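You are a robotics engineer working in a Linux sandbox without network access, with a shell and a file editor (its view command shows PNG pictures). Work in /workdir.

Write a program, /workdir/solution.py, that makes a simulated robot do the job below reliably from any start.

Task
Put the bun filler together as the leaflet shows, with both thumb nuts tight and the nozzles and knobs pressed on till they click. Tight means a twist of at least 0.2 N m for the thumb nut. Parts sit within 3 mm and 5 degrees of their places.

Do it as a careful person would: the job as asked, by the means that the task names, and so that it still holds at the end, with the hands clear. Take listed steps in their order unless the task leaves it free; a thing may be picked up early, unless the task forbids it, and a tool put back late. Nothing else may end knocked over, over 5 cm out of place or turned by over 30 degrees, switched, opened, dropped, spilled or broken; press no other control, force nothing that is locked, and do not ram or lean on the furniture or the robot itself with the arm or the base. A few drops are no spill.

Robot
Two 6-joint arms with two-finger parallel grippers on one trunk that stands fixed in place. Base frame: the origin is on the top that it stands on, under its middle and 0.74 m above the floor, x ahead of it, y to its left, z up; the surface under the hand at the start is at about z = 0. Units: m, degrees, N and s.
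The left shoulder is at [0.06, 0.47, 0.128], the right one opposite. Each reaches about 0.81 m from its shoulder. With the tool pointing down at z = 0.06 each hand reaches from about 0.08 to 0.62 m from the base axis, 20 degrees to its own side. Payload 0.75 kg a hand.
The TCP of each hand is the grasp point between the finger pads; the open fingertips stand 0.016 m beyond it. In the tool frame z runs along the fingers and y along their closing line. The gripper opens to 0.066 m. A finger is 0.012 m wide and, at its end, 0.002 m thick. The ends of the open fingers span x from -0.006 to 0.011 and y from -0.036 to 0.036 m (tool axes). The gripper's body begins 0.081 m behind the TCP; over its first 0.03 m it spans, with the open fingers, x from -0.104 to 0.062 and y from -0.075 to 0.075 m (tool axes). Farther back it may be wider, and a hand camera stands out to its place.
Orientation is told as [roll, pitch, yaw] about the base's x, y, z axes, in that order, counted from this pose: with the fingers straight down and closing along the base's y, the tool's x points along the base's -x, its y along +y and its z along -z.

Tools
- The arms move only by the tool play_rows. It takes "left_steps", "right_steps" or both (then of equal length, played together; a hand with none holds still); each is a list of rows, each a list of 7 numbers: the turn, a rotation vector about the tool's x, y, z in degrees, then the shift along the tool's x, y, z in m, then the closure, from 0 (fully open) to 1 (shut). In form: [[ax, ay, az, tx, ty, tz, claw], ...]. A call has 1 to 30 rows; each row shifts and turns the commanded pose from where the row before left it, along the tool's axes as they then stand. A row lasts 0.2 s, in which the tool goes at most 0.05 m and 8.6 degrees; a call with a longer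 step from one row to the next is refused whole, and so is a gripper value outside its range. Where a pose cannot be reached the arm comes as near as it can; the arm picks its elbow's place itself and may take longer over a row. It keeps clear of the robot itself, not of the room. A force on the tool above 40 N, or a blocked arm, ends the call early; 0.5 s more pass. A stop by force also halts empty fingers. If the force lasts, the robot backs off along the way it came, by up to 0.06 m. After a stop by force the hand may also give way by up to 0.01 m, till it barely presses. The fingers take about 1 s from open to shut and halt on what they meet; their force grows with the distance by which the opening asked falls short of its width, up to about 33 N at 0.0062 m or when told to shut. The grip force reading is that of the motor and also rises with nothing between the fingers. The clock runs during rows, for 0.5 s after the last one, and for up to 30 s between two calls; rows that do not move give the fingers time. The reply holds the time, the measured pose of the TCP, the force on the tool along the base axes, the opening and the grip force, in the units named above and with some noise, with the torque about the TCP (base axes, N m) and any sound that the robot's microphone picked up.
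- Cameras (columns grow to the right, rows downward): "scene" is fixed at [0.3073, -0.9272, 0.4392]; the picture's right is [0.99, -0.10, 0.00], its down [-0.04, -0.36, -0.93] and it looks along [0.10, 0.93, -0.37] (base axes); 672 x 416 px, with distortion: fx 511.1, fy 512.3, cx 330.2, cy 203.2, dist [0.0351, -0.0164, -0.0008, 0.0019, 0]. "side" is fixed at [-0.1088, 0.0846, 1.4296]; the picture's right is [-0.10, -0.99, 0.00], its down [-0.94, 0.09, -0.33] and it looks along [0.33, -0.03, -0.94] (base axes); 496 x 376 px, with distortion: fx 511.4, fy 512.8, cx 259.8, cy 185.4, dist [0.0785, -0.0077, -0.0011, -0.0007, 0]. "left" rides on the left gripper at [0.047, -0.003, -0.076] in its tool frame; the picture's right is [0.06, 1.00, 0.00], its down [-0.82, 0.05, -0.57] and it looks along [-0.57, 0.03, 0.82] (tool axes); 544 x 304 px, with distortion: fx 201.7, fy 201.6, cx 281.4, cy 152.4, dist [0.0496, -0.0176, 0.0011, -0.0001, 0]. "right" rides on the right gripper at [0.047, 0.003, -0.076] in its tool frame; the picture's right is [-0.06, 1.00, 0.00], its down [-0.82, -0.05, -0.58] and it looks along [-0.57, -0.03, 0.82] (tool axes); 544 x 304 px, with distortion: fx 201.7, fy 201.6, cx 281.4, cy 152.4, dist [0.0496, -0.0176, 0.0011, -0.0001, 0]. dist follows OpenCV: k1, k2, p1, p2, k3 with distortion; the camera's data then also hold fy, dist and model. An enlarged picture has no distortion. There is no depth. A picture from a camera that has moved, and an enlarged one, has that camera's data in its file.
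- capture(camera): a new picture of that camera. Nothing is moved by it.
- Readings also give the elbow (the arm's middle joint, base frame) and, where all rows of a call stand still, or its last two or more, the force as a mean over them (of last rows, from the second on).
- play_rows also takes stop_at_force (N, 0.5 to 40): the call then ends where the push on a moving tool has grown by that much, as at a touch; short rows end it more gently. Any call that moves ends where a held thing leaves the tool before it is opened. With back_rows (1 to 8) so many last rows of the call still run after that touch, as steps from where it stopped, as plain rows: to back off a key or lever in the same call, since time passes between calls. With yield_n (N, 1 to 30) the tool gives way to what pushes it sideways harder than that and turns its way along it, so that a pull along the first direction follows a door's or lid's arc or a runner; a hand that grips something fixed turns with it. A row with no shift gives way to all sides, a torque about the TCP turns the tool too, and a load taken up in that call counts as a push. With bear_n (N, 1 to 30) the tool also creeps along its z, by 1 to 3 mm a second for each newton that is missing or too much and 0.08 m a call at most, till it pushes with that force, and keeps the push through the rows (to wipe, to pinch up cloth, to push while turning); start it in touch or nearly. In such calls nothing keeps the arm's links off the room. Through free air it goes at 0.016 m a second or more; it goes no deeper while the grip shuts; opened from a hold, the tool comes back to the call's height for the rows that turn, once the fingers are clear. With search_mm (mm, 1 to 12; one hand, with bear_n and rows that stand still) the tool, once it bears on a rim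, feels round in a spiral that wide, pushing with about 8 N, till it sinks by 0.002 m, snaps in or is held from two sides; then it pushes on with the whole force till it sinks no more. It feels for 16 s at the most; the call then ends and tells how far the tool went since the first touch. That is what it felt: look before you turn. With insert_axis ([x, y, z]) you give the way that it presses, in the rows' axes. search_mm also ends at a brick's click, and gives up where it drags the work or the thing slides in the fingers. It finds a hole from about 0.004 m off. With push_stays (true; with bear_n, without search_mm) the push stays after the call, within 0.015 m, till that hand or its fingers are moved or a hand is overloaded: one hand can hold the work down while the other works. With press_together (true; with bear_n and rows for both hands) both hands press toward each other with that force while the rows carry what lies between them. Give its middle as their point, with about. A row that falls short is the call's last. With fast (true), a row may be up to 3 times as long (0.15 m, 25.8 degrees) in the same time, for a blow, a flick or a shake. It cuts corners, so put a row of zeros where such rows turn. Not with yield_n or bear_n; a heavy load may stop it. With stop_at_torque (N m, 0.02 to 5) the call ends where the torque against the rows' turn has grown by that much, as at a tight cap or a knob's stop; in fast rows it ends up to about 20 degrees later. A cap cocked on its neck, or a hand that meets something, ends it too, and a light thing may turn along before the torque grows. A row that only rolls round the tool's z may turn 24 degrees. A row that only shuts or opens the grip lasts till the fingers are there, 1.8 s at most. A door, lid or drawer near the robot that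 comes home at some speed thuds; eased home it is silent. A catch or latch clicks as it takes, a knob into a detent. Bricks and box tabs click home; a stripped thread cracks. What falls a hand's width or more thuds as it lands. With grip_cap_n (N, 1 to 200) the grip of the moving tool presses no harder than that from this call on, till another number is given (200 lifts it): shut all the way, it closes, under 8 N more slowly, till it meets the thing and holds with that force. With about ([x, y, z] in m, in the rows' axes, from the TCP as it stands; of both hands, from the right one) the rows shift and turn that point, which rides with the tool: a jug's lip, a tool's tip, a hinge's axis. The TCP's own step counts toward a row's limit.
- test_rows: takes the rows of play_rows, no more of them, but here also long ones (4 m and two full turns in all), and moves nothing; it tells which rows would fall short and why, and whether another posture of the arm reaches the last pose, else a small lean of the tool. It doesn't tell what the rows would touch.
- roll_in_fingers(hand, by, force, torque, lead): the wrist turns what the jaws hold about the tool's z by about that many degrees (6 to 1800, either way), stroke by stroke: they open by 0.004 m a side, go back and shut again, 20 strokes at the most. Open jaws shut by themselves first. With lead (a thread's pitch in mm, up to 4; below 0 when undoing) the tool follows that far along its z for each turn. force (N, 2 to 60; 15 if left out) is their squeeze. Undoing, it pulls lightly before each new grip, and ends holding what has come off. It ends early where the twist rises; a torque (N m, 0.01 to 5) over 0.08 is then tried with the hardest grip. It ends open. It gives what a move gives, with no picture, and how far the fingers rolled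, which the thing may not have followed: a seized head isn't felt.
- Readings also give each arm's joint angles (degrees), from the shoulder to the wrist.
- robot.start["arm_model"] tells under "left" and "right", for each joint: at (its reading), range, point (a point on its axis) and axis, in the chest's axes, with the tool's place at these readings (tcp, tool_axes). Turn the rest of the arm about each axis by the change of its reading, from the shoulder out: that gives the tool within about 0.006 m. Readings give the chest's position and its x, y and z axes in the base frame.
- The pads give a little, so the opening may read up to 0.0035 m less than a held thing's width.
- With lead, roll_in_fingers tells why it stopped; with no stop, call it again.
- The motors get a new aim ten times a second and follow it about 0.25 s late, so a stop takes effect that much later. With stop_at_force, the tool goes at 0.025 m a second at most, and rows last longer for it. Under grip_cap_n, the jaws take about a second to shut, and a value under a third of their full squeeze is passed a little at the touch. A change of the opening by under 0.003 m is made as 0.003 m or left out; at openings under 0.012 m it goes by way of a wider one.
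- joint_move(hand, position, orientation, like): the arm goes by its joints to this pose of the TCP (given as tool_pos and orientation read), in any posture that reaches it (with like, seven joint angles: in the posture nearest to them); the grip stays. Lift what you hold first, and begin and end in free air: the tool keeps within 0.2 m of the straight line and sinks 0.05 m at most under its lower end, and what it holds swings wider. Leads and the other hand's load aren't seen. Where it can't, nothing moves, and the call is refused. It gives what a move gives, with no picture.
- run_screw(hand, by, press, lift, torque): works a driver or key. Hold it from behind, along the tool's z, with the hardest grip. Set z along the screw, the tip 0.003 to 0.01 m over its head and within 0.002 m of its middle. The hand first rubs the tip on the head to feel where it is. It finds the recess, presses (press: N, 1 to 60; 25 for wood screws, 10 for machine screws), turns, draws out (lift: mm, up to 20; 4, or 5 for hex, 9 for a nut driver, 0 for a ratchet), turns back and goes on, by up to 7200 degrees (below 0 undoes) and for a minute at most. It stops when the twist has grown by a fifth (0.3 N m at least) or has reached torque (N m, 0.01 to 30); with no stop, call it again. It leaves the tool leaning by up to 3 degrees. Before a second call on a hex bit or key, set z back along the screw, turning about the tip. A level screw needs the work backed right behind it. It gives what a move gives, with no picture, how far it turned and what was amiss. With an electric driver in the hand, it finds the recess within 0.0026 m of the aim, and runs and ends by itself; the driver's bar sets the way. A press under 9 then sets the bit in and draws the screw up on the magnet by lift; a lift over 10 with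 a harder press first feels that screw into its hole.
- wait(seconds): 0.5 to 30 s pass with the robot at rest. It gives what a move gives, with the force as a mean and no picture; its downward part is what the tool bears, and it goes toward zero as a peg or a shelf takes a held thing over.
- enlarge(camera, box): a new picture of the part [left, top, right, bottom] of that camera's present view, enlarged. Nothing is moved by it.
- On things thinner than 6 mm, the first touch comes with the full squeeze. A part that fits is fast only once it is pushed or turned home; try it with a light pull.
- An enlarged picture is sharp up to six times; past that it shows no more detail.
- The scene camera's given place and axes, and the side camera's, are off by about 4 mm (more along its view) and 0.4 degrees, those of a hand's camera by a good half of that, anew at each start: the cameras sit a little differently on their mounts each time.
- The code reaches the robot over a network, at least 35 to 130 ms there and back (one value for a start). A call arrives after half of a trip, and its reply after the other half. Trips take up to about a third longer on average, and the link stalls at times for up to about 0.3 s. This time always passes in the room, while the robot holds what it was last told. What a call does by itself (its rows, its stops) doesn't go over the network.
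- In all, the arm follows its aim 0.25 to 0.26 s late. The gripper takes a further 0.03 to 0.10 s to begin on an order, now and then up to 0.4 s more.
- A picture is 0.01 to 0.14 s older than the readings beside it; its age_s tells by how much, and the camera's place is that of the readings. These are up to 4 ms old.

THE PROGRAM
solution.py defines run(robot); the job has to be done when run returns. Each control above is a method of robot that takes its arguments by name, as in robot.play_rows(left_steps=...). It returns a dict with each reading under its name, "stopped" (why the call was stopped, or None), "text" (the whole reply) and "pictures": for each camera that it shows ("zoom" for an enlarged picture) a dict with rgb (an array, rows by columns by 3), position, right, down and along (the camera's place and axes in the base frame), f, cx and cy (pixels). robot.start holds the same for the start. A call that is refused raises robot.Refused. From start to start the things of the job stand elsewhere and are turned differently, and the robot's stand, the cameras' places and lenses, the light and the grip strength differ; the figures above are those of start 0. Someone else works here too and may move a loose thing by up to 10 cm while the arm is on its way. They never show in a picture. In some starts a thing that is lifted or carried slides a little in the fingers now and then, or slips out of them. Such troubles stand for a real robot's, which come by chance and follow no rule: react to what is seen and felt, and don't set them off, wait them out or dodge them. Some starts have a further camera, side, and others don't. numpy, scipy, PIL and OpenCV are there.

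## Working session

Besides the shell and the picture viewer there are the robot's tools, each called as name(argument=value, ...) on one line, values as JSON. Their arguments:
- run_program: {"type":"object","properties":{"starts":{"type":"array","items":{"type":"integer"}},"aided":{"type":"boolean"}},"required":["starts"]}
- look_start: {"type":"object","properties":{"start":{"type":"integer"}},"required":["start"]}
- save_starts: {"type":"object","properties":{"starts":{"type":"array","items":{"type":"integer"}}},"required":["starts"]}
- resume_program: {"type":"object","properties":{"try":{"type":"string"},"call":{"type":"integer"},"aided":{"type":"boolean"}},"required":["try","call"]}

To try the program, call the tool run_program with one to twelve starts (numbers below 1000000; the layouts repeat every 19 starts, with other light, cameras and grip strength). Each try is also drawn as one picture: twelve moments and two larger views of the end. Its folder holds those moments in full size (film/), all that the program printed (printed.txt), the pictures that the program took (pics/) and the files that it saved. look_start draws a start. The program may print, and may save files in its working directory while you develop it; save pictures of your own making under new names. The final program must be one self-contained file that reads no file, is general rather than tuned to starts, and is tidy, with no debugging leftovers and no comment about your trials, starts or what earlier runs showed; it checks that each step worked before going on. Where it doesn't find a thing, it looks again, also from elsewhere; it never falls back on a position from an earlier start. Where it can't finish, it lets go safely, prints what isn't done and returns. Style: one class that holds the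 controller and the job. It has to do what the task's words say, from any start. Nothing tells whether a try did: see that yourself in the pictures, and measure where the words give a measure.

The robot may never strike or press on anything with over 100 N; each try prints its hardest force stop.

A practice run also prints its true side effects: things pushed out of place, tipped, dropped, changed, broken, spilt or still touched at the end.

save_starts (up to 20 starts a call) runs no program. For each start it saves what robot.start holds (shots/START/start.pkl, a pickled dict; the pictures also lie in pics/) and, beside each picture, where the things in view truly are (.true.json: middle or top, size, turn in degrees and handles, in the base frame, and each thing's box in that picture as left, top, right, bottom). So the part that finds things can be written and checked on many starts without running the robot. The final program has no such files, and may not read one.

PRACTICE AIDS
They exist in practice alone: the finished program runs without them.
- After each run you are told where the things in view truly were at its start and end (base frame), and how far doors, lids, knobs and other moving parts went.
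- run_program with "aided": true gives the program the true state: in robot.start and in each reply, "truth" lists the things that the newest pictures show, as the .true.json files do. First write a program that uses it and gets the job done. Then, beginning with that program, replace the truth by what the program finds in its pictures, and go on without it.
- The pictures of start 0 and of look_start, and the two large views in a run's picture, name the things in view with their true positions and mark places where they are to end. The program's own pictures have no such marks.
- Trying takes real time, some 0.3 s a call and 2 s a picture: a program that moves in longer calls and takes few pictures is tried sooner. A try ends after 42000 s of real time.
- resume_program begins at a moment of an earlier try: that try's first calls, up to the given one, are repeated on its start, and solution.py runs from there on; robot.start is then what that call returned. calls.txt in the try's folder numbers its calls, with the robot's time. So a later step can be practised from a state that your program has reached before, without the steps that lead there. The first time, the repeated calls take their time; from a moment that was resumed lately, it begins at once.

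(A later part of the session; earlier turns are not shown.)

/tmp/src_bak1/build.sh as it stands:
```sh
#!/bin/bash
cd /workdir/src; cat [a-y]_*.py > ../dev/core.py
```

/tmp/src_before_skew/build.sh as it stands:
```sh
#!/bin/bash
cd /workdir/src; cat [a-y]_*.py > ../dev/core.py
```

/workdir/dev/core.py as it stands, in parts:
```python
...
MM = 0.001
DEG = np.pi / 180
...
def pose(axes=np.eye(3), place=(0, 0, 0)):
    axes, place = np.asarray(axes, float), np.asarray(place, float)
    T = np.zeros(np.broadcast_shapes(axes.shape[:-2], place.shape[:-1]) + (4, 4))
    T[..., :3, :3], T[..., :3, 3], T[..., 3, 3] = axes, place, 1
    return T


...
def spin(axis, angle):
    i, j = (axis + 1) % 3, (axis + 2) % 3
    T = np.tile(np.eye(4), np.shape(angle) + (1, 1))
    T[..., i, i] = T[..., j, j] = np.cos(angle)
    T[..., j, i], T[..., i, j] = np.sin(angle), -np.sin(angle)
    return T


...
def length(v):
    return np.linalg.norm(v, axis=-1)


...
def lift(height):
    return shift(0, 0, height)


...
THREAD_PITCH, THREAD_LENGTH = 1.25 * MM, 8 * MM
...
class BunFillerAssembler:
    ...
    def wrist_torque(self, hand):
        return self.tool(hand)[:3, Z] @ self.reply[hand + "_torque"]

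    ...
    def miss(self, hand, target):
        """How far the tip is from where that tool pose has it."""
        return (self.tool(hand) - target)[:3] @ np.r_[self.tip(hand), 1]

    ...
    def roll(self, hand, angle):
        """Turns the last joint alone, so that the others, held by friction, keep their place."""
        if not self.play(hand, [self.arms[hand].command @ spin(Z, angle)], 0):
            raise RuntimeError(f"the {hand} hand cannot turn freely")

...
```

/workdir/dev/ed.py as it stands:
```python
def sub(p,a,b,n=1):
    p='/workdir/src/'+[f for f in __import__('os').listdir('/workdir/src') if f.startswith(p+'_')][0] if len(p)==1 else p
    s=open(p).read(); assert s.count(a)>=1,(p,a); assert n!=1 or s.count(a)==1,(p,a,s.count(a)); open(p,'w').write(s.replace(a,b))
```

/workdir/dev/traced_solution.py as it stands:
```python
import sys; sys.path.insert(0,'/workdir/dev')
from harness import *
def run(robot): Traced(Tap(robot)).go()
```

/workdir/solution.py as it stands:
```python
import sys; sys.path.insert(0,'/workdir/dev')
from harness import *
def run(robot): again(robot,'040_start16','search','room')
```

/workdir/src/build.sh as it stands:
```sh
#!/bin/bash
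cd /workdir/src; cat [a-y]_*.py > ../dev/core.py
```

View /workdir/runs/041_start16/film.png

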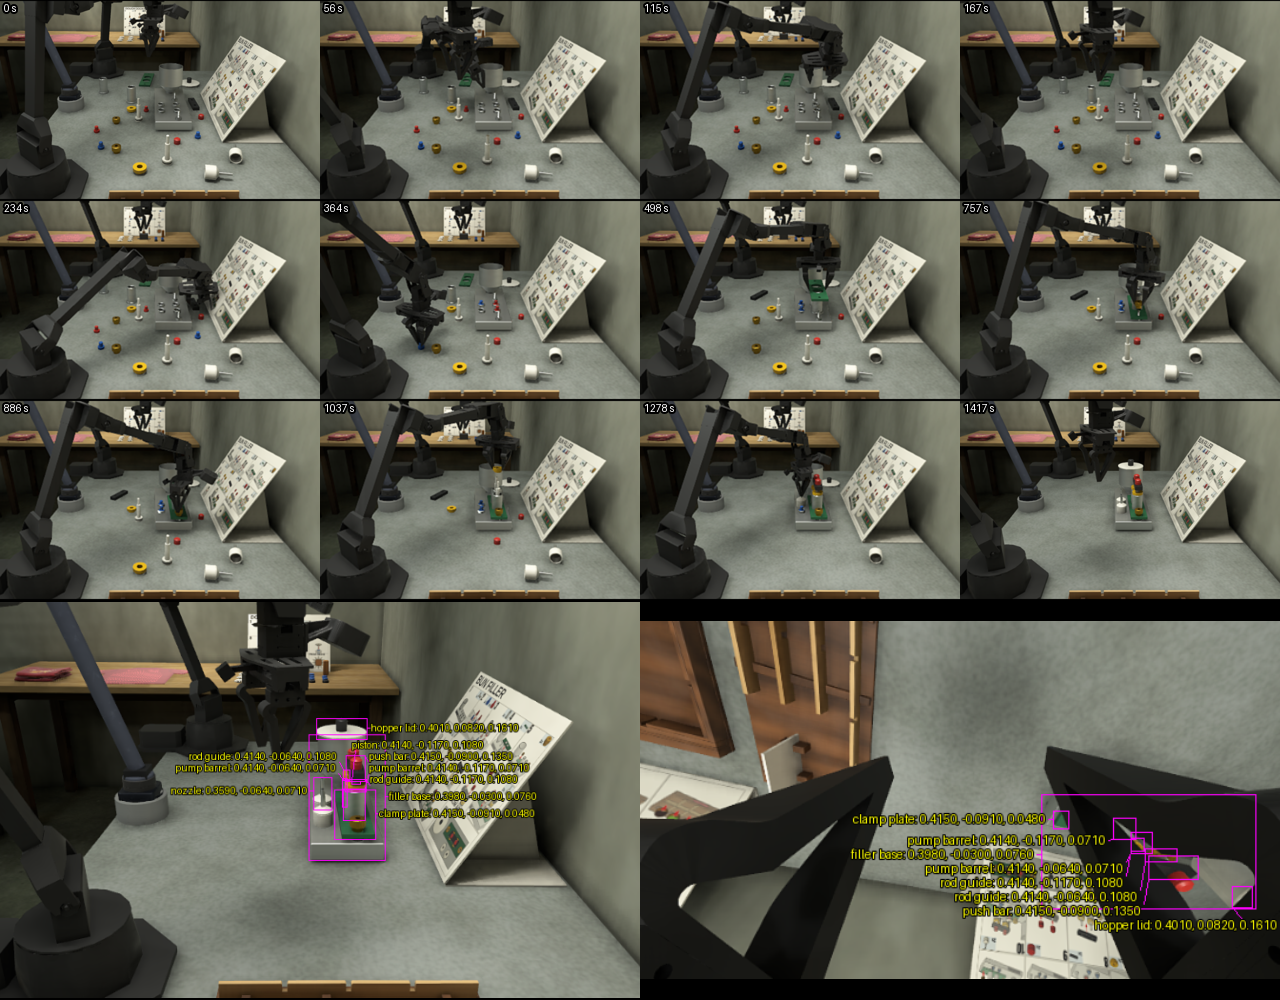

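```bash
cd /workdir; ./tx 041 16 666 691 right; ./tx 041 16 542 556 right
```

```text
--- 666 right: 6 [0.4183,-0.1769,0.0786] [-0.1,-2.0,-2.5] [0.2,-0.15,-0.03] 0.0261 26.4 [40.2,25.2,0.0,83.5,-2.1,72.2,61.1]
--- 667 right: 1 [0.4184,-0.1762,0.0795] [-1.4,-3.6,-4.7] [0.12,-0.14,0.03] 0.034 0.1 [40.2,25.2,0.0,83.3,-2.1,72.4,62.0]
--- 668 right: 6 [0.4186,-0.1747,0.0807] [6.1,4.6,-2.0] [-0.1,0.22,-0.02] 0.034 0.1 [40.3,25.1,0.0,83.2,-2.1,72.1,-57.5]
--- 669 right: 1 [0.4165,-0.1746,0.0809] [2.0,1.8,0.0] [-0.16,0.25,-0.01] 0.0261 26.1 [40.4,25.0,0.0,83.3,-1.9,72.5,-58.0]
--- 670 right: 6 [0.4184,-0.1769,0.0806] [1.1,-1.7,-0.5] [0.24,-0.11,0.05] 0.0261 26.8 [40.2,25.0,0.0,83.4,-2.1,72.4,61.1]
--- 671 right: 1 [0.418,-0.176,0.0809] [-0.9,-1.8,-4.0] [-0.08,-0.04,0.03] 0.034 0.2 [40.3,25.0,0.0,83.3,-2.1,72.3,61.8]
--- 672 right: 6 [0.418,-0.1738,0.0819] [-2.5,-1.7,-4.5] [0.07,-0.22,0.01] 0.0343 0.1 [40.4,25.0,0.0,83.2,-2.1,72.2,-57.5]
--- 673 right: 1 [0.4163,-0.1735,0.0825] [-2.1,-1.1,0.3] [0.0,0.13,0.0] 0.0261 25.5 [40.5,24.9,0.0,83.1,-2.0,72.6,-57.9]
--- 674 right: 6 [0.4193,-0.1772,0.0821] [0.8,-3.3,-0.1] [0.1,-0.2,0.05] 0.0261 26.0 [40.1,24.9,0.0,83.2,-2.2,72.5,60.9]
--- 675 right: 1 [0.4185,-0.1756,0.0822] [1.5,1.4,-1.8] [-0.16,0.08,0.06] 0.0343 0.0 [40.3,24.9,0.0,83.2,-2.2,72.4,61.8]
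--- 676 right: 6 [0.4183,-0.1741,0.0827] [-1.7,-0.5,-3.7] [0.04,-0.15,-0.01] 0.0343 0.1 [40.4,24.9,0.0,83.1,-2.1,72.3,-57.6]
--- 677 right: 1 [0.4165,-0.1742,0.0828] [-3.6,-0.7,0.3] [-0.16,-0.12,-0.04] 0.0261 25.8 [40.5,24.9,0.0,83.2,-2.0,72.7,-58.0]
--- 678 right: 6 [0.4198,-0.1774,0.0826] [-1.0,-3.6,0.1] [-0.08,-0.09,0.3] 0.0271 25.3 [40.1,24.8,0.0,83.2,-2.4,72.4,60.0]
--- 679 right: 1 [0.4187,-0.1747,0.0828] [3.5,2.8,-1.6] [-0.12,0.11,0.0] 0.0347 0.1 [40.4,24.8,0.0,83.2,-2.3,72.2,62.1]
--- 680 right: 4 [0.4185,-0.1742,0.0831] [3.1,2.8,-2.0] [-0.12,0.07,-0.02] 0.0347 0.0 [40.4,24.8,0.0,83.2,-2.1,72.2,-10.0]
--- 681 right: 2 [0.4167,-0.1747,0.0793] [-3.1,-2.3,0.5] [0.02,-0.11,-0.02] 0.0347 0.1 [40.4,25.3,0.0,83.2,-1.9,72.6,-10.4]
--- 682 right: 1 [0.4175,-0.1755,0.0793] [1.9,0.7,4.6] [-0.2,0.08,0.0] 0.0261 26.1 [40.3,25.3,0.0,83.2,-2.0,72.5,-10.4]
--- 683 right: 2 [0.4175,-0.176,0.0791] [-5.1,-5.6,1.3] [0.15,-0.18,0.08] 0.0264 26.0 [40.3,25.3,0.0,83.2,-2.1,72.6,13.7]
--- 684 right: 1 [0.418,-0.1769,0.0792] [0.0,-0.6,0.3] [-0.11,0.03,0.0] 0.0343 0.1 [40.2,25.3,0.0,83.2,-2.1,72.7,13.9]
--- 685 right: 4 [0.4172,-0.1759,0.0786] [1.4,1.3,2.7] [-0.15,0.15,-0.01] 0.0343 0.0 [40.2,25.4,0.0,83.2,-1.9,72.6,-57.6]
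--- 686 right: 1 [0.4167,-0.1759,0.0785] [-2.2,-3.3,1.8] [0.09,-0.09,-0.01] 0.0267 25.9 [40.3,25.4,0.0,83.2,-1.9,72.7,-58.1]
--- 687 right: 6 [0.4095,-0.1739,0.0774] [-11.6,-5.3,6.2] [-0.09,0.19,0.31] 0.0244 26.0 [40.8,25.4,0.0,83.4,-1.3,73.7,60.1]
--- 688 right: 1 [0.4142,-0.1762,0.0771] [-6.1,-5.4,2.1] [-0.02,0.15,0.05] 0.0337 0.0 [40.3,25.4,0.0,83.4,-1.5,73.1,61.7]
--- 689 right: 3 [0.4166,-0.1772,0.0773] [-7.2,-6.4,-1.7] [0.03,-0.19,0.0] 0.0343 0.1 [40.3,25.4,0.0,83.3,-2.1,72.8,2.8]
--- 690 right: 5 [0.4161,-0.1772,0.1115] [-0.3,-1.3,-5.2] [0.07,-0.21,0.03] 0.0343 0.0 [40.3,23.6,0.0,79.5,-2.0,78.6,2.5]
--- 691 right: 10 [0.3913,-0.1878,0.1265] [2.3,2.0,3.5] [-0.13,0.13,-0.1] 0.0343 0.0 [48.3,3.3,0.0,111.5,-25.9,42.8,49.5]

--- 542 right: 3 [0.4161,-0.0055,0.0744] [4.0,5.0,2.1] [-0.09,0.15,-0.01] 0.0343 0.1 [52.2,46.4,0.0,47.3,1.1,78.4,-69.0]
--- 543 right: 2 [0.4146,-0.0067,0.0779] [8.6,11.8,-0.9] [0.13,-0.18,0.01] 0.0343 0.0 [52.2,45.8,0.0,47.9,1.2,78.4,-69.7]
--- 544 right: 1 [0.4148,-0.0069,0.0781] [14.2,17.0,0.7] [-0.36,0.42,0.04] 0.0274 25.8 [52.1,45.4,0.0,48.6,1.1,77.8,-69.7]
--- 545 right: 3 [0.4159,-0.0068,0.0798] [10.0,12.3,0.8] [-0.04,-0.39,0.04] 0.0261 26.0 [52.1,45.3,0.0,48.4,1.1,77.8,-6.7]
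--- 546 right: 1 [0.414,-0.0085,0.0801] [-1.1,-0.9,-4.3] [0.14,-0.15,0.07] 0.0343 0.0 [52.1,45.3,0.0,48.4,1.2,78.6,-6.2]
--- 547 right: 3 [0.4148,-0.0077,0.0803] [11.9,14.8,1.0] [-0.17,0.07,-0.03] 0.0343 0.1 [52.1,45.2,0.0,48.4,1.2,78.2,-69.2]
--- 548 right: 1 [0.4152,-0.0077,0.0807] [-1.0,-1.1,-4.0] [0.16,-0.01,-0.07] 0.0267 25.6 [52.1,45.2,0.0,48.4,1.2,78.2,-69.6]
--- 549 right: 3 [0.4154,-0.0086,0.0812] [1.0,2.0,-0.4] [0.15,-0.27,0.36] 0.0264 25.8 [52.1,45.2,0.0,48.4,1.0,78.4,-8.0]
--- 550 right: 1 [0.415,-0.0085,0.0814] [5.4,5.5,-0.7] [-0.13,0.03,-0.03] 0.0343 0.0 [52.1,45.1,0.0,48.4,1.1,78.4,-5.9]
--- 551 right: 2 [0.4145,-0.0086,0.0811] [6.1,7.2,-0.4] [-0.16,0.07,-0.02] 0.0343 0.0 [52.1,45.1,0.0,48.5,1.1,78.3,-49.6]
--- 552 right: 2 [0.4149,-0.0076,0.0802] [-7.5,-10.2,-2.1] [-0.02,-0.12,-0.03] 0.0343 0.0 [52.1,45.4,0.0,48.2,1.2,78.3,-50.2]
--- 553 right: 1 [0.4153,-0.0074,0.0802] [-7.7,-10.8,0.5] [0.13,-0.11,-0.09] 0.0271 25.5 [52.1,45.4,0.0,48.1,1.2,78.3,-50.3]
--- 554 right: 2 [0.4153,-0.0102,0.0797] [-4.7,-8.3,6.9] [0.04,0.15,0.47] 0.0267 26.0 [52.0,45.6,0.0,47.9,1.0,79.2,-27.3]
--- 555 right: 1 [0.4155,-0.0077,0.0795] [-8.1,-10.0,-0.9] [-0.09,0.03,-0.01] 0.0347 0.1 [52.1,45.9,0.0,47.2,1.1,79.3,-25.5]
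--- 556 right: 1 [0.416,-0.0062,0.0796] [0.2,-0.6,0.4] [-0.1,0.11,-0.02] 0.0347 0.1 [52.1,45.9,0.0,47.2,1.2,78.7,-37.4]
```

```bash
cd /workdir; PYTHONPATH=dev python - <<'E'
from ed import sub
sub('h','''        The pads slip on a tight nut and drag the hand aside, so strokes are short once it resists.  None is
        cut short by a torque stop, since after one the wrist swings back and would undo the nut.
''','''        The pads slip on a tight nut, with a twist that rises and falls along its ribs; so the strokes end at
        different angles.  None ends by a torque stop, after which the wrist would swing back and undo the nut.
''')
sub('h','''        home, span, ahead = lift(height + seat[Z, 3] - nut.pose[Z, 3]) @ home, stroke, 0
        for count in range(int((1.3 * height + 2 * MM) / THREAD_PITCH * 2 * np.pi / stroke) + 4):
            self.roll(hand, -ahead - span / 2)
            start, ahead = home @ spin(Z, -span / 2), span / 2
            if length(self.miss(hand, start) * (1, 1, 0.7)) > (3 if span == stroke else 2) * MM:
''','''        home, ahead = lift(height + seat[Z, 3] - nut.pose[Z, 3]) @ home, 0
        for count in range(int((1.5 * height + 2 * MM) / THREAD_PITCH * 2 * np.pi / stroke) + 6):
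            span = min(stroke, 36 * DEG) if firm else stroke
            self.roll(hand, -ahead - span / 2)
            start, ahead = home @ spin(Z, -span / 2), span / 2 - count % 3 * min(10 * DEG, span / 4)
            if length(self.miss(hand, start) * (1, 1, 0.7)) > 3 * MM:
''')
sub('h','''            self.roll(hand, span)
''','''            self.roll(hand, ahead + span / 2)
''')
sub('h','''            resistance = self.wrist_torque(hand) - loaded
            span = min(stroke, 25 * DEG) if resistance > SNUG else stroke
            firm += resistance > TIGHT
''','''            firm += self.wrist_torque(hand) - loaded > TIGHT
''')
sub('b','''THREAD_PITCH, THREAD_LENGTH = 1.25 * MM, 8 * MM
SNUG, TIGHT = 0.14, 0.25
''','''THREAD_PITCH, THREAD_LENGTH, TIGHT = 1.25 * MM, 8 * MM, 0.25
''')
E
bash src/build.sh; cp dev/traced_solution.py solution.py
```

```text
(no output)
```

run_program(starts=[40,32], aided=true)

```text
start 40: the program ran to its end; ended at 1657 s after 1208 calls; force stops 2, the hardest at 44 N; side effects: none; picture: runs/042_start40/film.png
truly, at the start (base frame, m): filler base middle [0.444, -0.091, 0.076], turned 84.0 degrees; inlet valve middle [0.361, 0.19, 0.011], turned -115.0 degrees; outlet valve middle [0.227, -0.109, 0.011], turned -44.0 degrees; pump barrel middle [0.322, -0.034, 0.035], turned 90.0 degrees; piston middle [0.378, -0.299, 0.044], turned -159.0 degrees; rod guide middle [0.153, -0.201, 0.008], turned 134.0 degrees; inlet valve middle [0.316, -0.152, 0.011], turned -35.0 degrees; outlet valve middle [0.433, -0.369, 0.011], turned -27.0 degrees; pump barrel middle [0.14, 0.161, 0.035], turned 97.0 degrees; piston middle [0.267, -0.182, 0.044], turned 15.0 degrees; rod guide middle [0.552, -0.323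, 0.008], turned 123.0 degrees; clamp plate middle [0.225, 0.343, 0.005], turned -46.0 degrees; push bar middle [0.436, 0.22, 0.007], turned 98.0 degrees; hopper lid middle [0.558, 0.269, 0.018], turned -29.0 degrees; thumb nut middle [0.285, -0.393, 0.011], turned -58.0 degrees; nozzle middle [0.122, -0.311, 0.018], turned -147.0 degrees
truly, at the end (base frame, m): filler base middle [0.445, -0.091, 0.076], turned 83.0 degrees; inlet valve middle [0.437, -0.003, 0.048], turned -121.0 degrees; outlet valve middle [0.487, -0.063, 0.047], turned -62.0 degrees; pump barrel middle [0.432, -0.057, 0.071], turned 84.0 degrees; piston middle [0.432, -0.058, 0.108], turned -132.0 degrees; rod guide middle [0.437, -0.004, 0.108], turned 120.0 degrees; inlet valve middle [0.432, -0.056, 0.047], turned -100.0 degrees; outlet valve middle [0.493, -0.01, 0.048], turned -4.0 degrees; pump barrel middle [0.438, -0.003, 0.071], turned 121.0 degrees; piston middle [0.437, -0.004, 0.108], turned 33.0 degrees; rod guide middle [0.431, -0.057, 0.108], turned 157.0 degrees; clamp plate middle [0.434, -0.031, 0.048], turned -96.0 degrees; push bar middle [0.434, -0.031, 0.135], turned 83.0 degrees; hopper lid middle [0.558, 0.269, 0.018], turned -29.0 degrees; thumb nut middle [0.425, -0.114, 0.063], turned -169.0 degrees; nozzle middle [0.494, -0.006, 0.072], turned 76.0 degrees
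Setback: the outlet valve is not where it was
Setback: the thumb nut is not between the fingers
Setback: the left hand does not get to its place
Setback: the nozzle is not where it was
Setback: the left arm has met something on its way
Setback: the left hand does not get to its place
Setback: the nozzle is not where it was
Setback: the nozzle is not home
Setback: the nozzle is not where it was
FAILED 17

start 32: the program ran to its end; ended at 1700 s after 1202 calls; force stops 0; side effects: none; picture: runs/042_start32/film.png
truly, at the start (base frame, m): filler base middle [0.397, -0.03, 0.076], turned -90.0 degrees; inlet valve middle [0.196, -0.104, 0.011], turned -8.0 degrees; outlet valve middle [0.51, 0.083, 0.011], turned -29.0 degrees; pump barrel middle [0.284, 0.148, 0.035], turned 13.0 degrees; piston middle [0.259, -0.422, 0.044], turned -91.0 degrees; rod guide middle [0.375, -0.239, 0.008], turned -113.0 degrees; inlet valve middle [0.505, -0.023, 0.011], turned 68.0 degrees; outlet valve middle [0.286, 0.055, 0.011], turned -4.0 degrees; pump barrel middle [0.339, 0.405, 0.035], turned 24.0 degrees; piston middle [0.445, -0.33, 0.044], turned 29.0 degrees; rod guide middle [0.196, -0.233, 0.008], turned -50.0 degrees; clamp plate middle [0.193, 0.262, 0.005], turned -154.0 degrees; push bar middle [0.432, 0.389, 0.007], turned 83.0 degrees; hopper lid middle [0.566, 0.262, 0.018], turned 34.0 degrees; thumb nut middle [0.22, -0.166, 0.011], turned -115.0 degrees; nozzle middle [0.276, -0.085, 0.018], turned 152.0 degrees
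truly, at the end (base frame, m): filler base middle [0.397, -0.03, 0.076], turned -90.0 degrees; outlet valve middle [0.359, -0.117, 0.047], turned -91.0 degrees; pump barrel middle [0.414, -0.117, 0.071], turned -39.0 degrees; piston middle [0.414, -0.065, 0.108], turned -60.0 degrees; rod guide middle [0.414, -0.118, 0.108], turned -123.0 degrees; inlet valve middle [0.414, -0.118, 0.048], turned 52.0 degrees; outlet valve middle [0.358, -0.064, 0.048], turned 5.0 degrees; pump barrel middle [0.414, -0.064, 0.071], turned -66.0 degrees; piston middle [0.414, -0.117, 0.108], turned 57.0 degrees; rod guide middle [0.414, -0.065, 0.108], turned -66.0 degrees; clamp plate middle [0.414, -0.091, 0.048], turned 90.0 degrees; push bar middle [0.413, -0.091, 0.135], turned 91.0 degrees; hopper lid middle [0.566, 0.262, 0.018], turned 34.0 degrees; thumb nut middle [0.415, -0.005, 0.063], turned -112.0 degrees; nozzle middle [0.245, -0.112, 0.015], turned -117.0 degrees; thumb nut middle [0.414, -0.175, 0.063], turned 1.0 degrees
Setback: the barrel cannot be reached where it was seen
Setback: the barrel cannot be reached where it was seen
Setback: the barrel is not between the fingers
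Setback: the clamp plate is not between the fingers
Setback: the nozzle is not where it was
Setback: the right hand does not get to its place
Setback: the right hand does not get to its place
Setback: the right hand does not get to its place
Setback: the right hand does not get to its place
Setback: the right hand does not get to its place
Setback: the right hand does not get to its place
FAILED 16
```

```bash
cd /workdir; ./sm 042 40; ./lg 042 40 | sed -n '/STEP 16/,$p' | grep -vE "settle True| fit q| seek q" | cut -c1-200 | head -130
```

```text
[69 102s] base [445.69 -83.93 0. 0. 0. 84.83] leaflet [552.22 -43.48 0. 0. 0. 0.53]
 198s] MISSING []
198s 0 inlet: <right 5/5 4.6> press(16,False) =[0.2 0.1 0.7 -0.2 0.2 -0.]  [0. -6. 0.] tilt 1
238s 1 inlet: <left 15/15 5.5> press(16,False) =[-0.6 0.3 0.5 -0.3 -1. 0.]  [-0. -7. 1.] tilt 3
275s 2 outlet: <right 15/15 5.4> !!Setback: the outlet valve is not where it was
288s 2 outlet: 293s] MISSING [] press(16,False) =[-0.2 0.1 -0.7 0.4 0.3 0.]  [-1. -8. 0.] tilt 1
328s 3 outlet: <right 25/25 8.2> press(16,False) =[0.2 -0.1 0.7 -0.5 -0.9 0.]  [-1. -8. 1.] tilt 2
370s 4 barrel: <right 15/15 2.8> press(6,False) =[0.2 -0.3 -1.6 -0.6 -0.3 0.]  [-2. -7. -0.] tilt 0
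398s 5 barrel: <left 20/20 3.9> press(6,False) =[0.1 0.1 -0.7 0.1 -0.2 -0.]  [-1. -7. 0.] tilt 0
430s 6 clamp: <0s> <right 20/20 4.6> press(6,False) =[-0.2 -0.3 -0.7 -0.4 -0.5 -0.3]  [-1. -8. 1.] tilt 0
494s 7 thumb: <right 0/0 2.8> STOP[the held thing left the tool; the comman] !!Setback: the thumb nut is not between the fingers
511s 7 thumb: 515s] MISSING [] =[0.6 -0.2 8.1 1.2 -0.1 -0.]  [-2. -7. 8.] tilt 0 strokesright56tilt0,0/e66 screwed(True,49) =[0.5 -0.1 0.5 1.2 -0.2 -0.]  [-2. -7. 0.] tilt 0
780s 8 thumb: <left 10/10 2.5> stuck15.4] stuck16.5] stuck16.3] =[0.6 0.2 8.8 1.9 -1. -0.]   strokesleft120tilt-6,2/e59 ~ screwed(True,22) =[0.6 0. 0.8 1.5 -0.4 -0.]  
989s 9 piston: <right 15/15 4.0> press(16,False) =[0.6 -0.2 0.5 -0.4 -0.9 0.]  [-1. -8. 0.] tilt 1
1064s 10 piston: <right 25/25 6.5> press(16,False) =[0. -0.2 0.3 0.6 -0.1 -0.]  [1. -8. 0.] tilt 0
1124s 11 rod: <right 15/15 4.7> press(16,False) =[0.2 0.3 -0.4 0.1 -0.2 0.]  [-1. -8. 0.] tilt 1
1167s 12 rod: <right 25/25 7.3> press(16,False) =[-0. 0.2 -0.4 0.3 0.2 -0.]  [-0. -8. 0.] tilt 0
1206s 13 push: <0s> <right 25/25 5.1> press(6,False) =[0. -0.2 -0.4 0.5 -0. -0.2]  [-0. -9. 1.] tilt 0
1269s 14 knob: <right 15/15 5.7> *snap* press(28,True) =[0.2 0. 0.1 -0.3 -1.3 -0.]  [2. 19. -16.] tilt 0
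1307s 15 knob: <right 30/30 10.0> *snap* press(28,True) =[0. 0.1 1.9 -0.4 0.1 0.]  
1345s 16 nozzle: <1s> <0s> *snap* press(28,True) =[1.8 0.5 -1.2 0.2 -3.2 0.]  [-1. -8. -23.] tilt 1
1439s 17 nozzle: <left -40/50 20.3> STOP[the force on the tool passed its limit a] press(28,False) =[-3.7 -0.5 -1.6 1.8 6.6 -0.]  [1. -5. 3.] tilt 6 !!Setback: the left hand does not get to its place
1533s 17 nozzle: <left 40/40 13.9> !!Setback: the nozzle is not where it was
1546s 17 nozzle: =[-3.5 -0.6 -1. 0.6 6. -0.]  [0. -5. 3.] tilt 6 STOP[the force on the tool passed its limit a] !!Setback: the left arm has met something on its way
1566s 17 nozzle: <left 40/40 14.4> !!Setback: the left hand does not get to its place
1584s 17 nozzle: <left 40/40 14.2> ~ !!Setback: the nozzle is not where it was
1594s 17 nozzle: =[-3.9 -0.6 -2.4 0. 6.8 -0.]  [-0. -3. 2.] tilt 7 ~ press(24,False) =[-3.1 -0.3 4.6 1.1 6.8 -0.]  [1. -4. 2.] tilt 7 !!Setback: the nozzle is not home
1639s 17 nozzle: <left 40/40 13.7> !!Setback: the nozzle is not where it was
[1203 1648s] FAILED 17
[1006 1345s] STEP 16 nozzle
[1006 1345s] PLAN nozzle [327. -329. 17.] right 0/0 cost 23.2 to [305. -184. 18.] 1s
[1006 1345s] PLAN nozzle [155. -292. 17.] right 5/5 cost 23.2 to [284. 17. 18.] 1s
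[1006 1345s] PICK nozzle right [327. -329. 17.] cost 23.18 slant 0.00 lean 0.00
[1015 1358s] hold [4. 0.4 12.1] axis [-89.7 0.2] w 7.00
[1017 1362s] hold [3.9 0.5 12.2] axis [-89.7 0.3] w 7.00
[1020 1367s] PLAN nozzle [307. -183. 17.] left 50/-40 cost 21.1 to [155. 100. 0.] 1s
[1020 1367s] PLAN nozzle [155. -292. 17.] right 5/5 cost 23.2 to [284. 17. 18.] 0s
[1020 1367s] PICK nozzle left [307. -183. 17.] cost 21.12 slant 0.00 lean 50.00
[1030 1384s] hold [1.8 0. 12.5] axis [40.7 0.] w 7.10
[1032 1389s] hold [-0.4 -0. 15.] axis [40.1 -0.4] w 7.00
[1035 1394s] PLAN nozzle [154. 99. -0.] right 20/20 cost 5.9 to seat 0s
[1035 1394s] PLAN nozzle [155. -292. 17.] right 5/5 cost 23.2 to [284. 17. 18.] 0s
[1035 1394s] PICK nozzle right [154. 99. -0.] cost 5.87 slant 0.00 lean 20.00
[1047 1412s] hold [2.1 -0.2 10.1] axis [-20.1 -0.6] w 7.00
[1047 1412s] checkpoint pre16
[1050 1418s] hold [2.2 0.5 9.8] axis [-20.1 0.5] w 7.00
[1054 1424s] stir from [1.2 -0.5 6.8] F [3.0, 1.7, 6.3]
[1055 1428s] SINK True [0.5 -0.4 4.3] F [6.0, 4.7, 11.0]
[1059 1432s] TEXT ['heard: snap'] ['heard']
[1060 1433s] PRESS 28 True 6:0.6,-0.2,3.8/14 9:0.5,-2.5,2.9/16 12:1.2,-3.9,0.7/21 14:1.3,-4.0,0.7/16 0:0.3,-3.0,0.4/8
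[1066 1439s] PLACED nozzle [1.8 0.5 -1.2 0.2 -3.2 0.] clicked True truth outlet valve [-1. -8. -23.] tilt 1
[1066 1439s] checkpoint 16
[1066 1439s] STEP 17 nozzle
[1066 1439s] PLAN nozzle [155. -292. 17.] right 5/5 cost 22.3 to [284. 17. 18.] 0s
[1066 1439s] PICK nozzle right [155. -292. 17.] cost 22.31 slant 0.00 lean 5.00
[1075 1453s] hold [3.5 -0.4 10.8] axis [85. -0.1] w 7.00
[1077 1456s] hold [3.6 -0.5 10.7] axis [84.9 -0.4] w 7.00
[1080 1462s] PLAN nozzle [288. 18. 17.] left -40/50 cost 20.3 to seat 0s
[1080 1462s] PICK nozzle left [288. 18. 17.] cost 20.32 slant 0.00 lean -40.00
[1094 1482s] hold [4.4 0.3 11.] axis [-49.8 -0.7] w 7.10
[1094 1482s] checkpoint pre17
[1098 1491s] hold [6.9 0.1 12.9] axis [-47. -0.3] w 7.00
[1103 1498s] stir from [-0.2 -0.6 6.] F [4.4, -1.6, 7.3]
[1104 1501s] SINK True [0.6 -0.4 4.] F [-6.0, 2.4, 2.8]
[1112 1509s] STOP stopped in row 2 (left hand): the force on the tool passed its limit at 44 N (the readings are from after the 
[1113 1510s] PRESS 28 False 6:1.5,5.5,1.5/12 9:1.9,6.9,0.7/16 12:2.6,7.6,0.6/16 14:3.1,8.0,0.6/27 17:3.7,9.8,-1.1/24 20:4.6,12.0,-3.3/29 22:6.0,17.2,-7.0/34 25:5.7,17.4,-6.0/0 0:2.5,13.2,-5.4/-3
[1119 1516s] PLACED nozzle [-3.7 -0.5 -1.6 1.8 6.6 -0.] clicked False truth nozzle [1. -5. 3.] tilt 6
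[1126 1530s] PRINT Setback: the left hand does not get to its place
[1129 1533s] STEP 17 nozzle
[1129 1533s] PLAN nozzle [495. 0. 34.] left 40/40 cost 13.9 to seat 1s
[1129 1533s] PICK nozzle left [495. 0. 34.] cost 13.86 slant 0.00 lean 40.00
[1133 1543s] PRINT Setback: the nozzle is not where it was
[1136 1546s] STEP 17 nozzle
[1140 1550s] PLACED nozzle [-3.5 -0.6 -1. 0.6 6. -0.] clicked False truth nozzle [0. -5. 3.] tilt 6
[1146 1562s] STOP stopped in row 4 (left hand): the force on the tool passed its limit at 40 N (the readings are from after the 
[1146 1562s] PRINT Setback: the left arm has met something on its way
[1149 1566s] STEP 17 nozzle
[1149 1566s] PLAN nozzle [495. 0. 35.] left 40/40 cost 14.4 to seat 1s
[1149 1566s] PICK nozzle left [495. 0. 35.] cost 14.39 slant 0.00 lean 40.00
[1156 1580s] PRINT Setback: the left hand does not get to its place
[1159 1584s] STEP 17 nozzle
[1159 1584s] PLAN nozzle [496. 4. 34.] left 40/40 cost 14.2 to seat 1s
[1159 1584s] PICK nozzle left [496. 4. 34.] cost 14.16 slant 0.00 lean 40.00
[1165 1591s] settle False 3 [0.1 -0.2 5.2]
[1166 1591s] PRINT Setback: the nozzle is not where it was
[1169 1594s] STEP 17 nozzle
[1173 1598s] PLACED nozzle [-3.9 -0.6 -2.4 0. 6.8 -0.] clicked False truth nozzle [-0. -3. 2.] tilt 7
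[1182 1614s] settle False 4 [-0.5 -2.3 -4.3]
[1191 1624s] PRESS 24 False 6:0.2,-3.8,2.2/10 9:0.2,-4.4,1.8/13 12:0.3,-5.1,1.8/18 15:0.8,-6.5,1.9/21 18:0.9,-7.6,2.0/20 21:1.5,-8.8,2.4/26 24:0.3,-9.5,2.0/26 0:1.0,-1.5,1.8/12
[1196 1635s] PLACED nozzle [-3.1 -0.3 4.6 1.1 6.8 -0.] clicked False truth nozzle [1. -4. 2.] tilt 7
[1196 1635s] PRINT Setback: the nozzle is not home
[1199 1639s] STEP 17 nozzle
[1199 1639s] PLAN nozzle [495. -0. 40.] left 40/40 cost 13.7 to seat 1s
[1199 1639s] PICK nozzle left [495. -0. 40.] cost 13.67 slant 0.00 lean 40.00
[1203 1648s] PRINT Setback: the nozzle is not where it was
[1203 1648s] FAILED 17
[1208 1657s] checkpoint end
```

View /workdir/runs/042_start40/film.png

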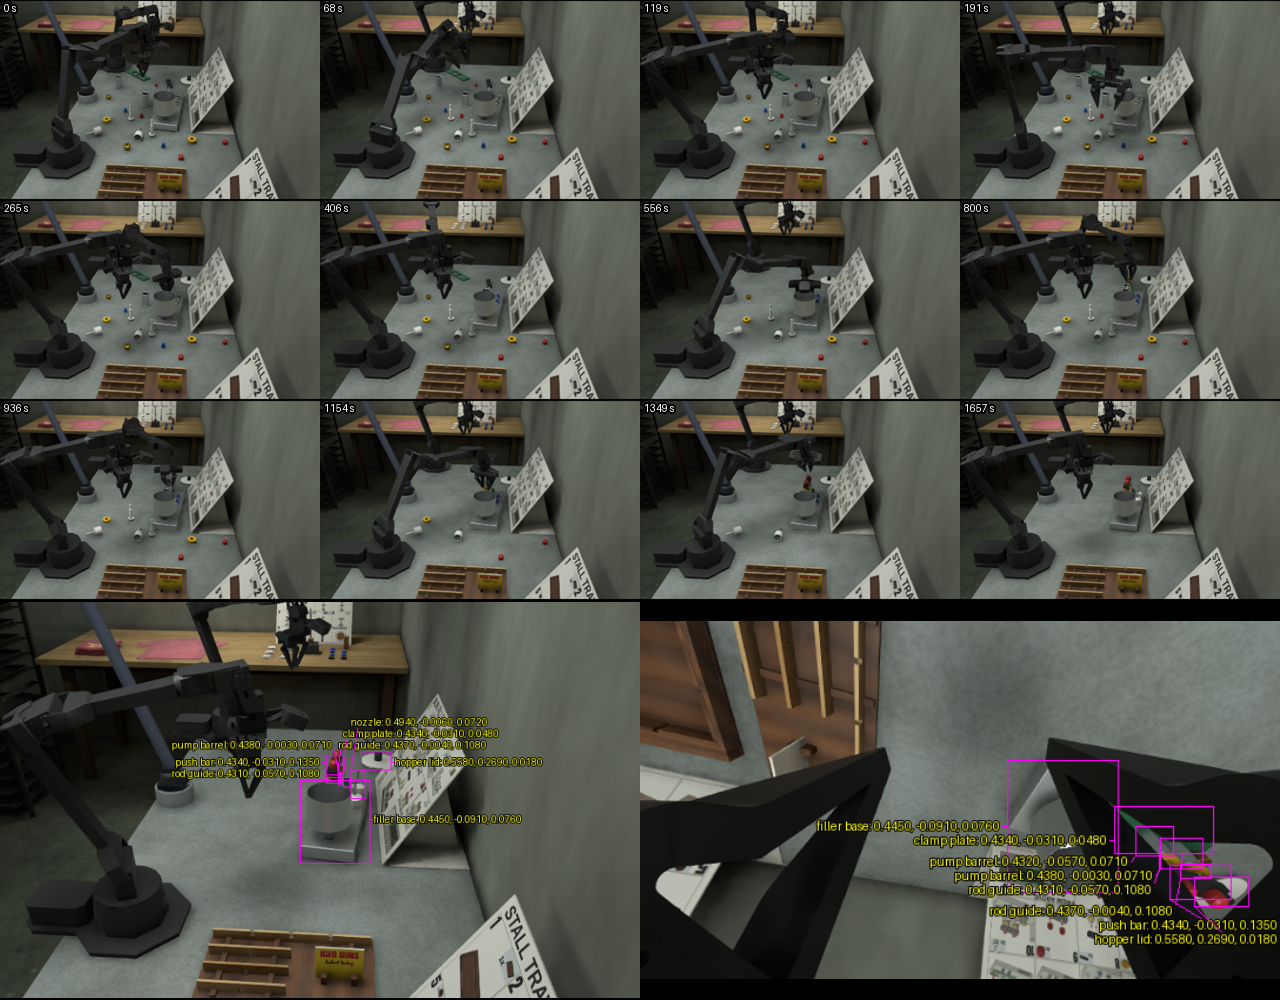

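```bash
cd /workdir; ./sm 042 32; ./lg 042 32 | grep -E "PICK (outl|barr|inl)|ASIDE|leaflet"; ./lg 042 32 | sed -n '/STEP 16/,$p' | grep -vE "settle True| fit q| seek q" | cut -c1-200 | head -60
```

```text
[71 118s] base [397.34 -31.22 0. -0. -0. -90.66] leaflet [543.97 -61.25 0. 0. 0. -3.59]
 206s] MISSING []
206s 0 inlet: <right 20/20 7.2> press(16,False) =[0. -0. 0.8 -0.2 -0. 0.]  [0. 3. 0.] tilt 2
257s 1 inlet: press(16,False) =[0. 0.1 1. 0.3 0.5 -0.]  [1. 2. 1.] tilt 1
300s 2 outlet: <left 20/20 10.2> press(16,False) =[-0. -0.2 1.2 -0.3 -0.1 0.]  [1. 2. 1.] tilt 2
337s 3 outlet: <1s> <right 0/0 3.7> press(16,False) =[0.1 -0.1 -0.5 -0.1 -0.7 -0.]  [2. 2. 0.] tilt 2
403s 4 barrel: !!Setback: the barrel cannot be reached where it was seen
408s 4 barrel: 416s] MISSING [] !!Setback: the barrel cannot be reached where it was seen
425s 4 barrel: 471s] MISSING [] <0s> <right 10/10 2.3> press(6,False) =[0.1 0.5 -1.6 0.6 0.2 -0.]  [1. 2. 0.] tilt 0
534s 5 barrel: <right 30/30 6.4> STOP[the held thing left the tool; the comman] *thud* !!Setback: the barrel is not between the fingers
551s 5 barrel: 587s] MISSING [] <0s> <right 5/5 2.0> press(6,False) =[-0.4 -0.1 -0.2 0.4 0.4 0.]  [2. 3. 0.] tilt 0
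657s 6 clamp: <0s> STOP[the held thing left the tool; the comman] !!Setback: the clamp plate is not between the fingers
677s 6 clamp: 682s] MISSING [] <right 5/5 2.5> press(6,False) =[0.5 -0.7 -0.4 0.2 0.2 -0.1]  [0. 1. 1.] tilt 0
752s 7 thumb: <right 15/15 3.7> =[0.2 0.2 8.9 -0.1 -1.3 0.]  [-0. 3. 8.] tilt 0 strokesright64tilt-9,-3/e51 screwed(True,43) =[0.1 -0.1 1.5 0. -1. -0.]  [-1. 3. 0.] tilt 0
1003s 8 thumb: <right 5/5 2.1> =[-0.6 -0.3 8.1 -0.6 -0.6 0.]   strokesright120tilt0,-0/e86 screwed(True,23) =[-0.7 -0.4 -0. -0.7 -0.5 -0.]  
1183s 9 piston: <right 10/10 3.2> press(16,False) =[0.3 0.4 0.4 0.2 0.3 -0.]  [-0. 1. 0.] tilt 1
1236s 10 piston: <right 5/5 2.4> stuck31.2] press(16,False) =[-0.6 0.3 -0.1 -0. -0.8 0.]  [1. 3. 0.] tilt 0
1338s 11 rod: <right 10/10 3.9> press(16,False) =[0.6 0.1 -1.4 0.7 -0.4 -0.]  [0. 1. 0.] tilt 0
1377s 12 rod: <right 5/5 3.1> press(16,False) =[-0.4 -0.5 -0.2 0.3 0.4 0.]  [1. 3. 0.] tilt 0
1415s 13 push: <0s> <right 10/10 2.4> stuck24.6] stuck25.2] stuck25.5] stuck25.5] press(6,False) =[0.8 -0.7 0.6 0.4 0.3 1.]  [-0. 0. 1.] tilt 1
1523s 14 knob: <right 15/15 4.7> *snap* press(28,True) =[0. 0.4 0.6 -0.1 1.2 -0.]  [0. -26. -15.] tilt 0
1556s 15 knob: <right 5/5 3.3> *snap* press(28,True) =[-0.6 0.9 1.8 -0.7 0.3 -0.]  
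1592s 16 nozzle: <0s> !!Setback: the nozzle is not where it was
1608s 16 nozzle: 1616s] MISSING [] <1s> !!Setback: the right hand does not get to its place
1635s 16 nozzle: !!Setback: the right hand does not get to its place
1650s 16 nozzle: !!Setback: the right hand does not get to its place
1662s 16 nozzle: !!Setback: the right hand does not get to its place
1673s 16 nozzle: !!Setback: the right hand does not get to its place
1684s 16 nozzle: !!Setback: the right hand does not get to its place
[1197 1692s] FAILED 16
[71 118s] base [397.34 -31.22 0. -0. -0. -90.66] leaflet [543.97 -61.25 0. 0. 0. -3.59]
[128 206s] leaflet [544.32 -74.07 0. 0. 0. -0.5]
[128 206s] PICK inlet valve right [196. -105. -0.] cost 3.87 slant 0.00 lean 5.00
[156 257s] PICK inlet valve right [503. -25. -1.] cost 7.20 slant 0.00 lean 20.00
[188 300s] PICK outlet valve right [288. 52. -0.] cost 4.31 slant 0.00 lean 10.00
[216 337s] PICK outlet valve left [515. 72. 1.] cost 10.69 slant -7.97 lean 10.00
[231 365s] PICK outlet valve right [180. -26. 1.] cost 3.74 slant 0.00 lean 0.00
[302 471s] PICK barrel left [342. 402. -1.] cost 4.27 slant 0.00 lean 5.00
[317 501s] PICK barrel right [180. -26. -1.] cost 2.25 slant 0.00 lean 10.00
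[341 534s] PICK barrel right [284. 145. -2.] cost 6.37 slant 0.00 lean 30.00
[379 587s] PICK barrel left [120. -72. 22.] cost 23.51 slant 15.23 lean -42.18
[394 622s] PICK barrel right [280. -200. 0.] cost 2.02 slant 0.00 lean 5.00
[1124 1592s] STEP 16 nozzle
[1124 1592s] PLAN nozzle [306. -104. 18.] left 50/-40 cost 17.5 to [205. 50. 0.] 0s
[1124 1592s] PLAN nozzle [125. -235. 17.] right -40/50 cost 18.1 to [205. 50. 0.] 0s
[1124 1592s] PICK nozzle left [306. -104. 18.] cost 17.49 slant 0.00 lean 50.00
[1128 1604s] PRINT Setback: the nozzle is not where it was
[1131 1608s] STEP 16 nozzle
[1136 1616s] SPOT right [244. -131. 300.] 4s 1 looks ['nozzle']
[1136 1616s] MISSING []
[1136 1616s] PLAN nozzle [125. -235. 17.] right -40/50 cost 18.1 to [205. 50. 0.] 0s
[1136 1616s] PLAN nozzle [255. -142. 24.] right -5/15 cost 19.9 to [255. -234. 18.] 1s
[1136 1616s] PICK nozzle right [125. -235. 17.] cost 18.11 slant 0.00 lean -40.00
[1143 1632s] PRINT Setback: the right hand does not get to its place
[1146 1635s] STEP 16 nozzle
[1146 1635s] PLAN nozzle [125. -231. 18.] right -40/50 cost 19.3 to [205. 50. 0.] 0s
[1146 1635s] PLAN nozzle [255. -142. 24.] right -5/15 cost 19.9 to [255. -234. 18.] 1s
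[1146 1635s] PICK nozzle right [125. -231. 18.] cost 19.28 slant 0.00 lean -40.00
[1156 1646s] PRINT Setback: the right hand does not get to its place
[1159 1650s] STEP 16 nozzle
[1159 1650s] PLAN nozzle [125. -231. 18.] right -40/50 cost 19.2 to [205. 50. 0.] 0s
[1159 1650s] PLAN nozzle [255. -142. 24.] right -5/15 cost 19.9 to [255. -234. 18.] 1s
[1159 1650s] PICK nozzle right [125. -231. 18.] cost 19.21 slant 0.00 lean -40.00
[1167 1659s] PRINT Setback: the right hand does not get to its place
[1170 1662s] STEP 16 nozzle
[1170 1662s] PLAN nozzle [125. -231. 18.] right -40/50 cost 19.1 to [205. 50. 0.] 0s
[1170 1662s] PLAN nozzle [255. -142. 24.] right -5/15 cost 19.9 to [255. -234. 18.] 1s
[1170 1662s] PICK nozzle right [125. -231. 18.] cost 19.14 slant 0.00 lean -40.00
[1177 1670s] PRINT Setback: the right hand does not get to its place
[1180 1673s] STEP 16 nozzle
[1180 1673s] PLAN nozzle [125. -231. 18.] right -40/50 cost 19.2 to [205. 50. 0.] 0s
[1180 1673s] PLAN nozzle [255. -142. 24.] right -5/15 cost 19.9 to [255. -234. 18.] 1s
[1180 1673s] PICK nozzle right [125. -231. 18.] cost 19.23 slant 0.00 lean -40.00
[1187 1681s] PRINT Setback: the right hand does not get to its place
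[1190 1684s] STEP 16 nozzle
[1190 1684s] PLAN nozzle [125. -231. 18.] right -40/50 cost 19.3 to [205. 50. 0.] 0s
[1190 1684s] PLAN nozzle [255. -142. 24.] right -5/15 cost 19.9 to [255. -234. 18.] 1s
[1190 1684s] PICK nozzle right [125. -231. 18.] cost 19.27 slant 0.00 lean -40.00
[1197 1692s] PRINT Setback: the right hand does not get to its place
[1197 1692s] FAILED 16
[1202 1700s] checkpoint end
```

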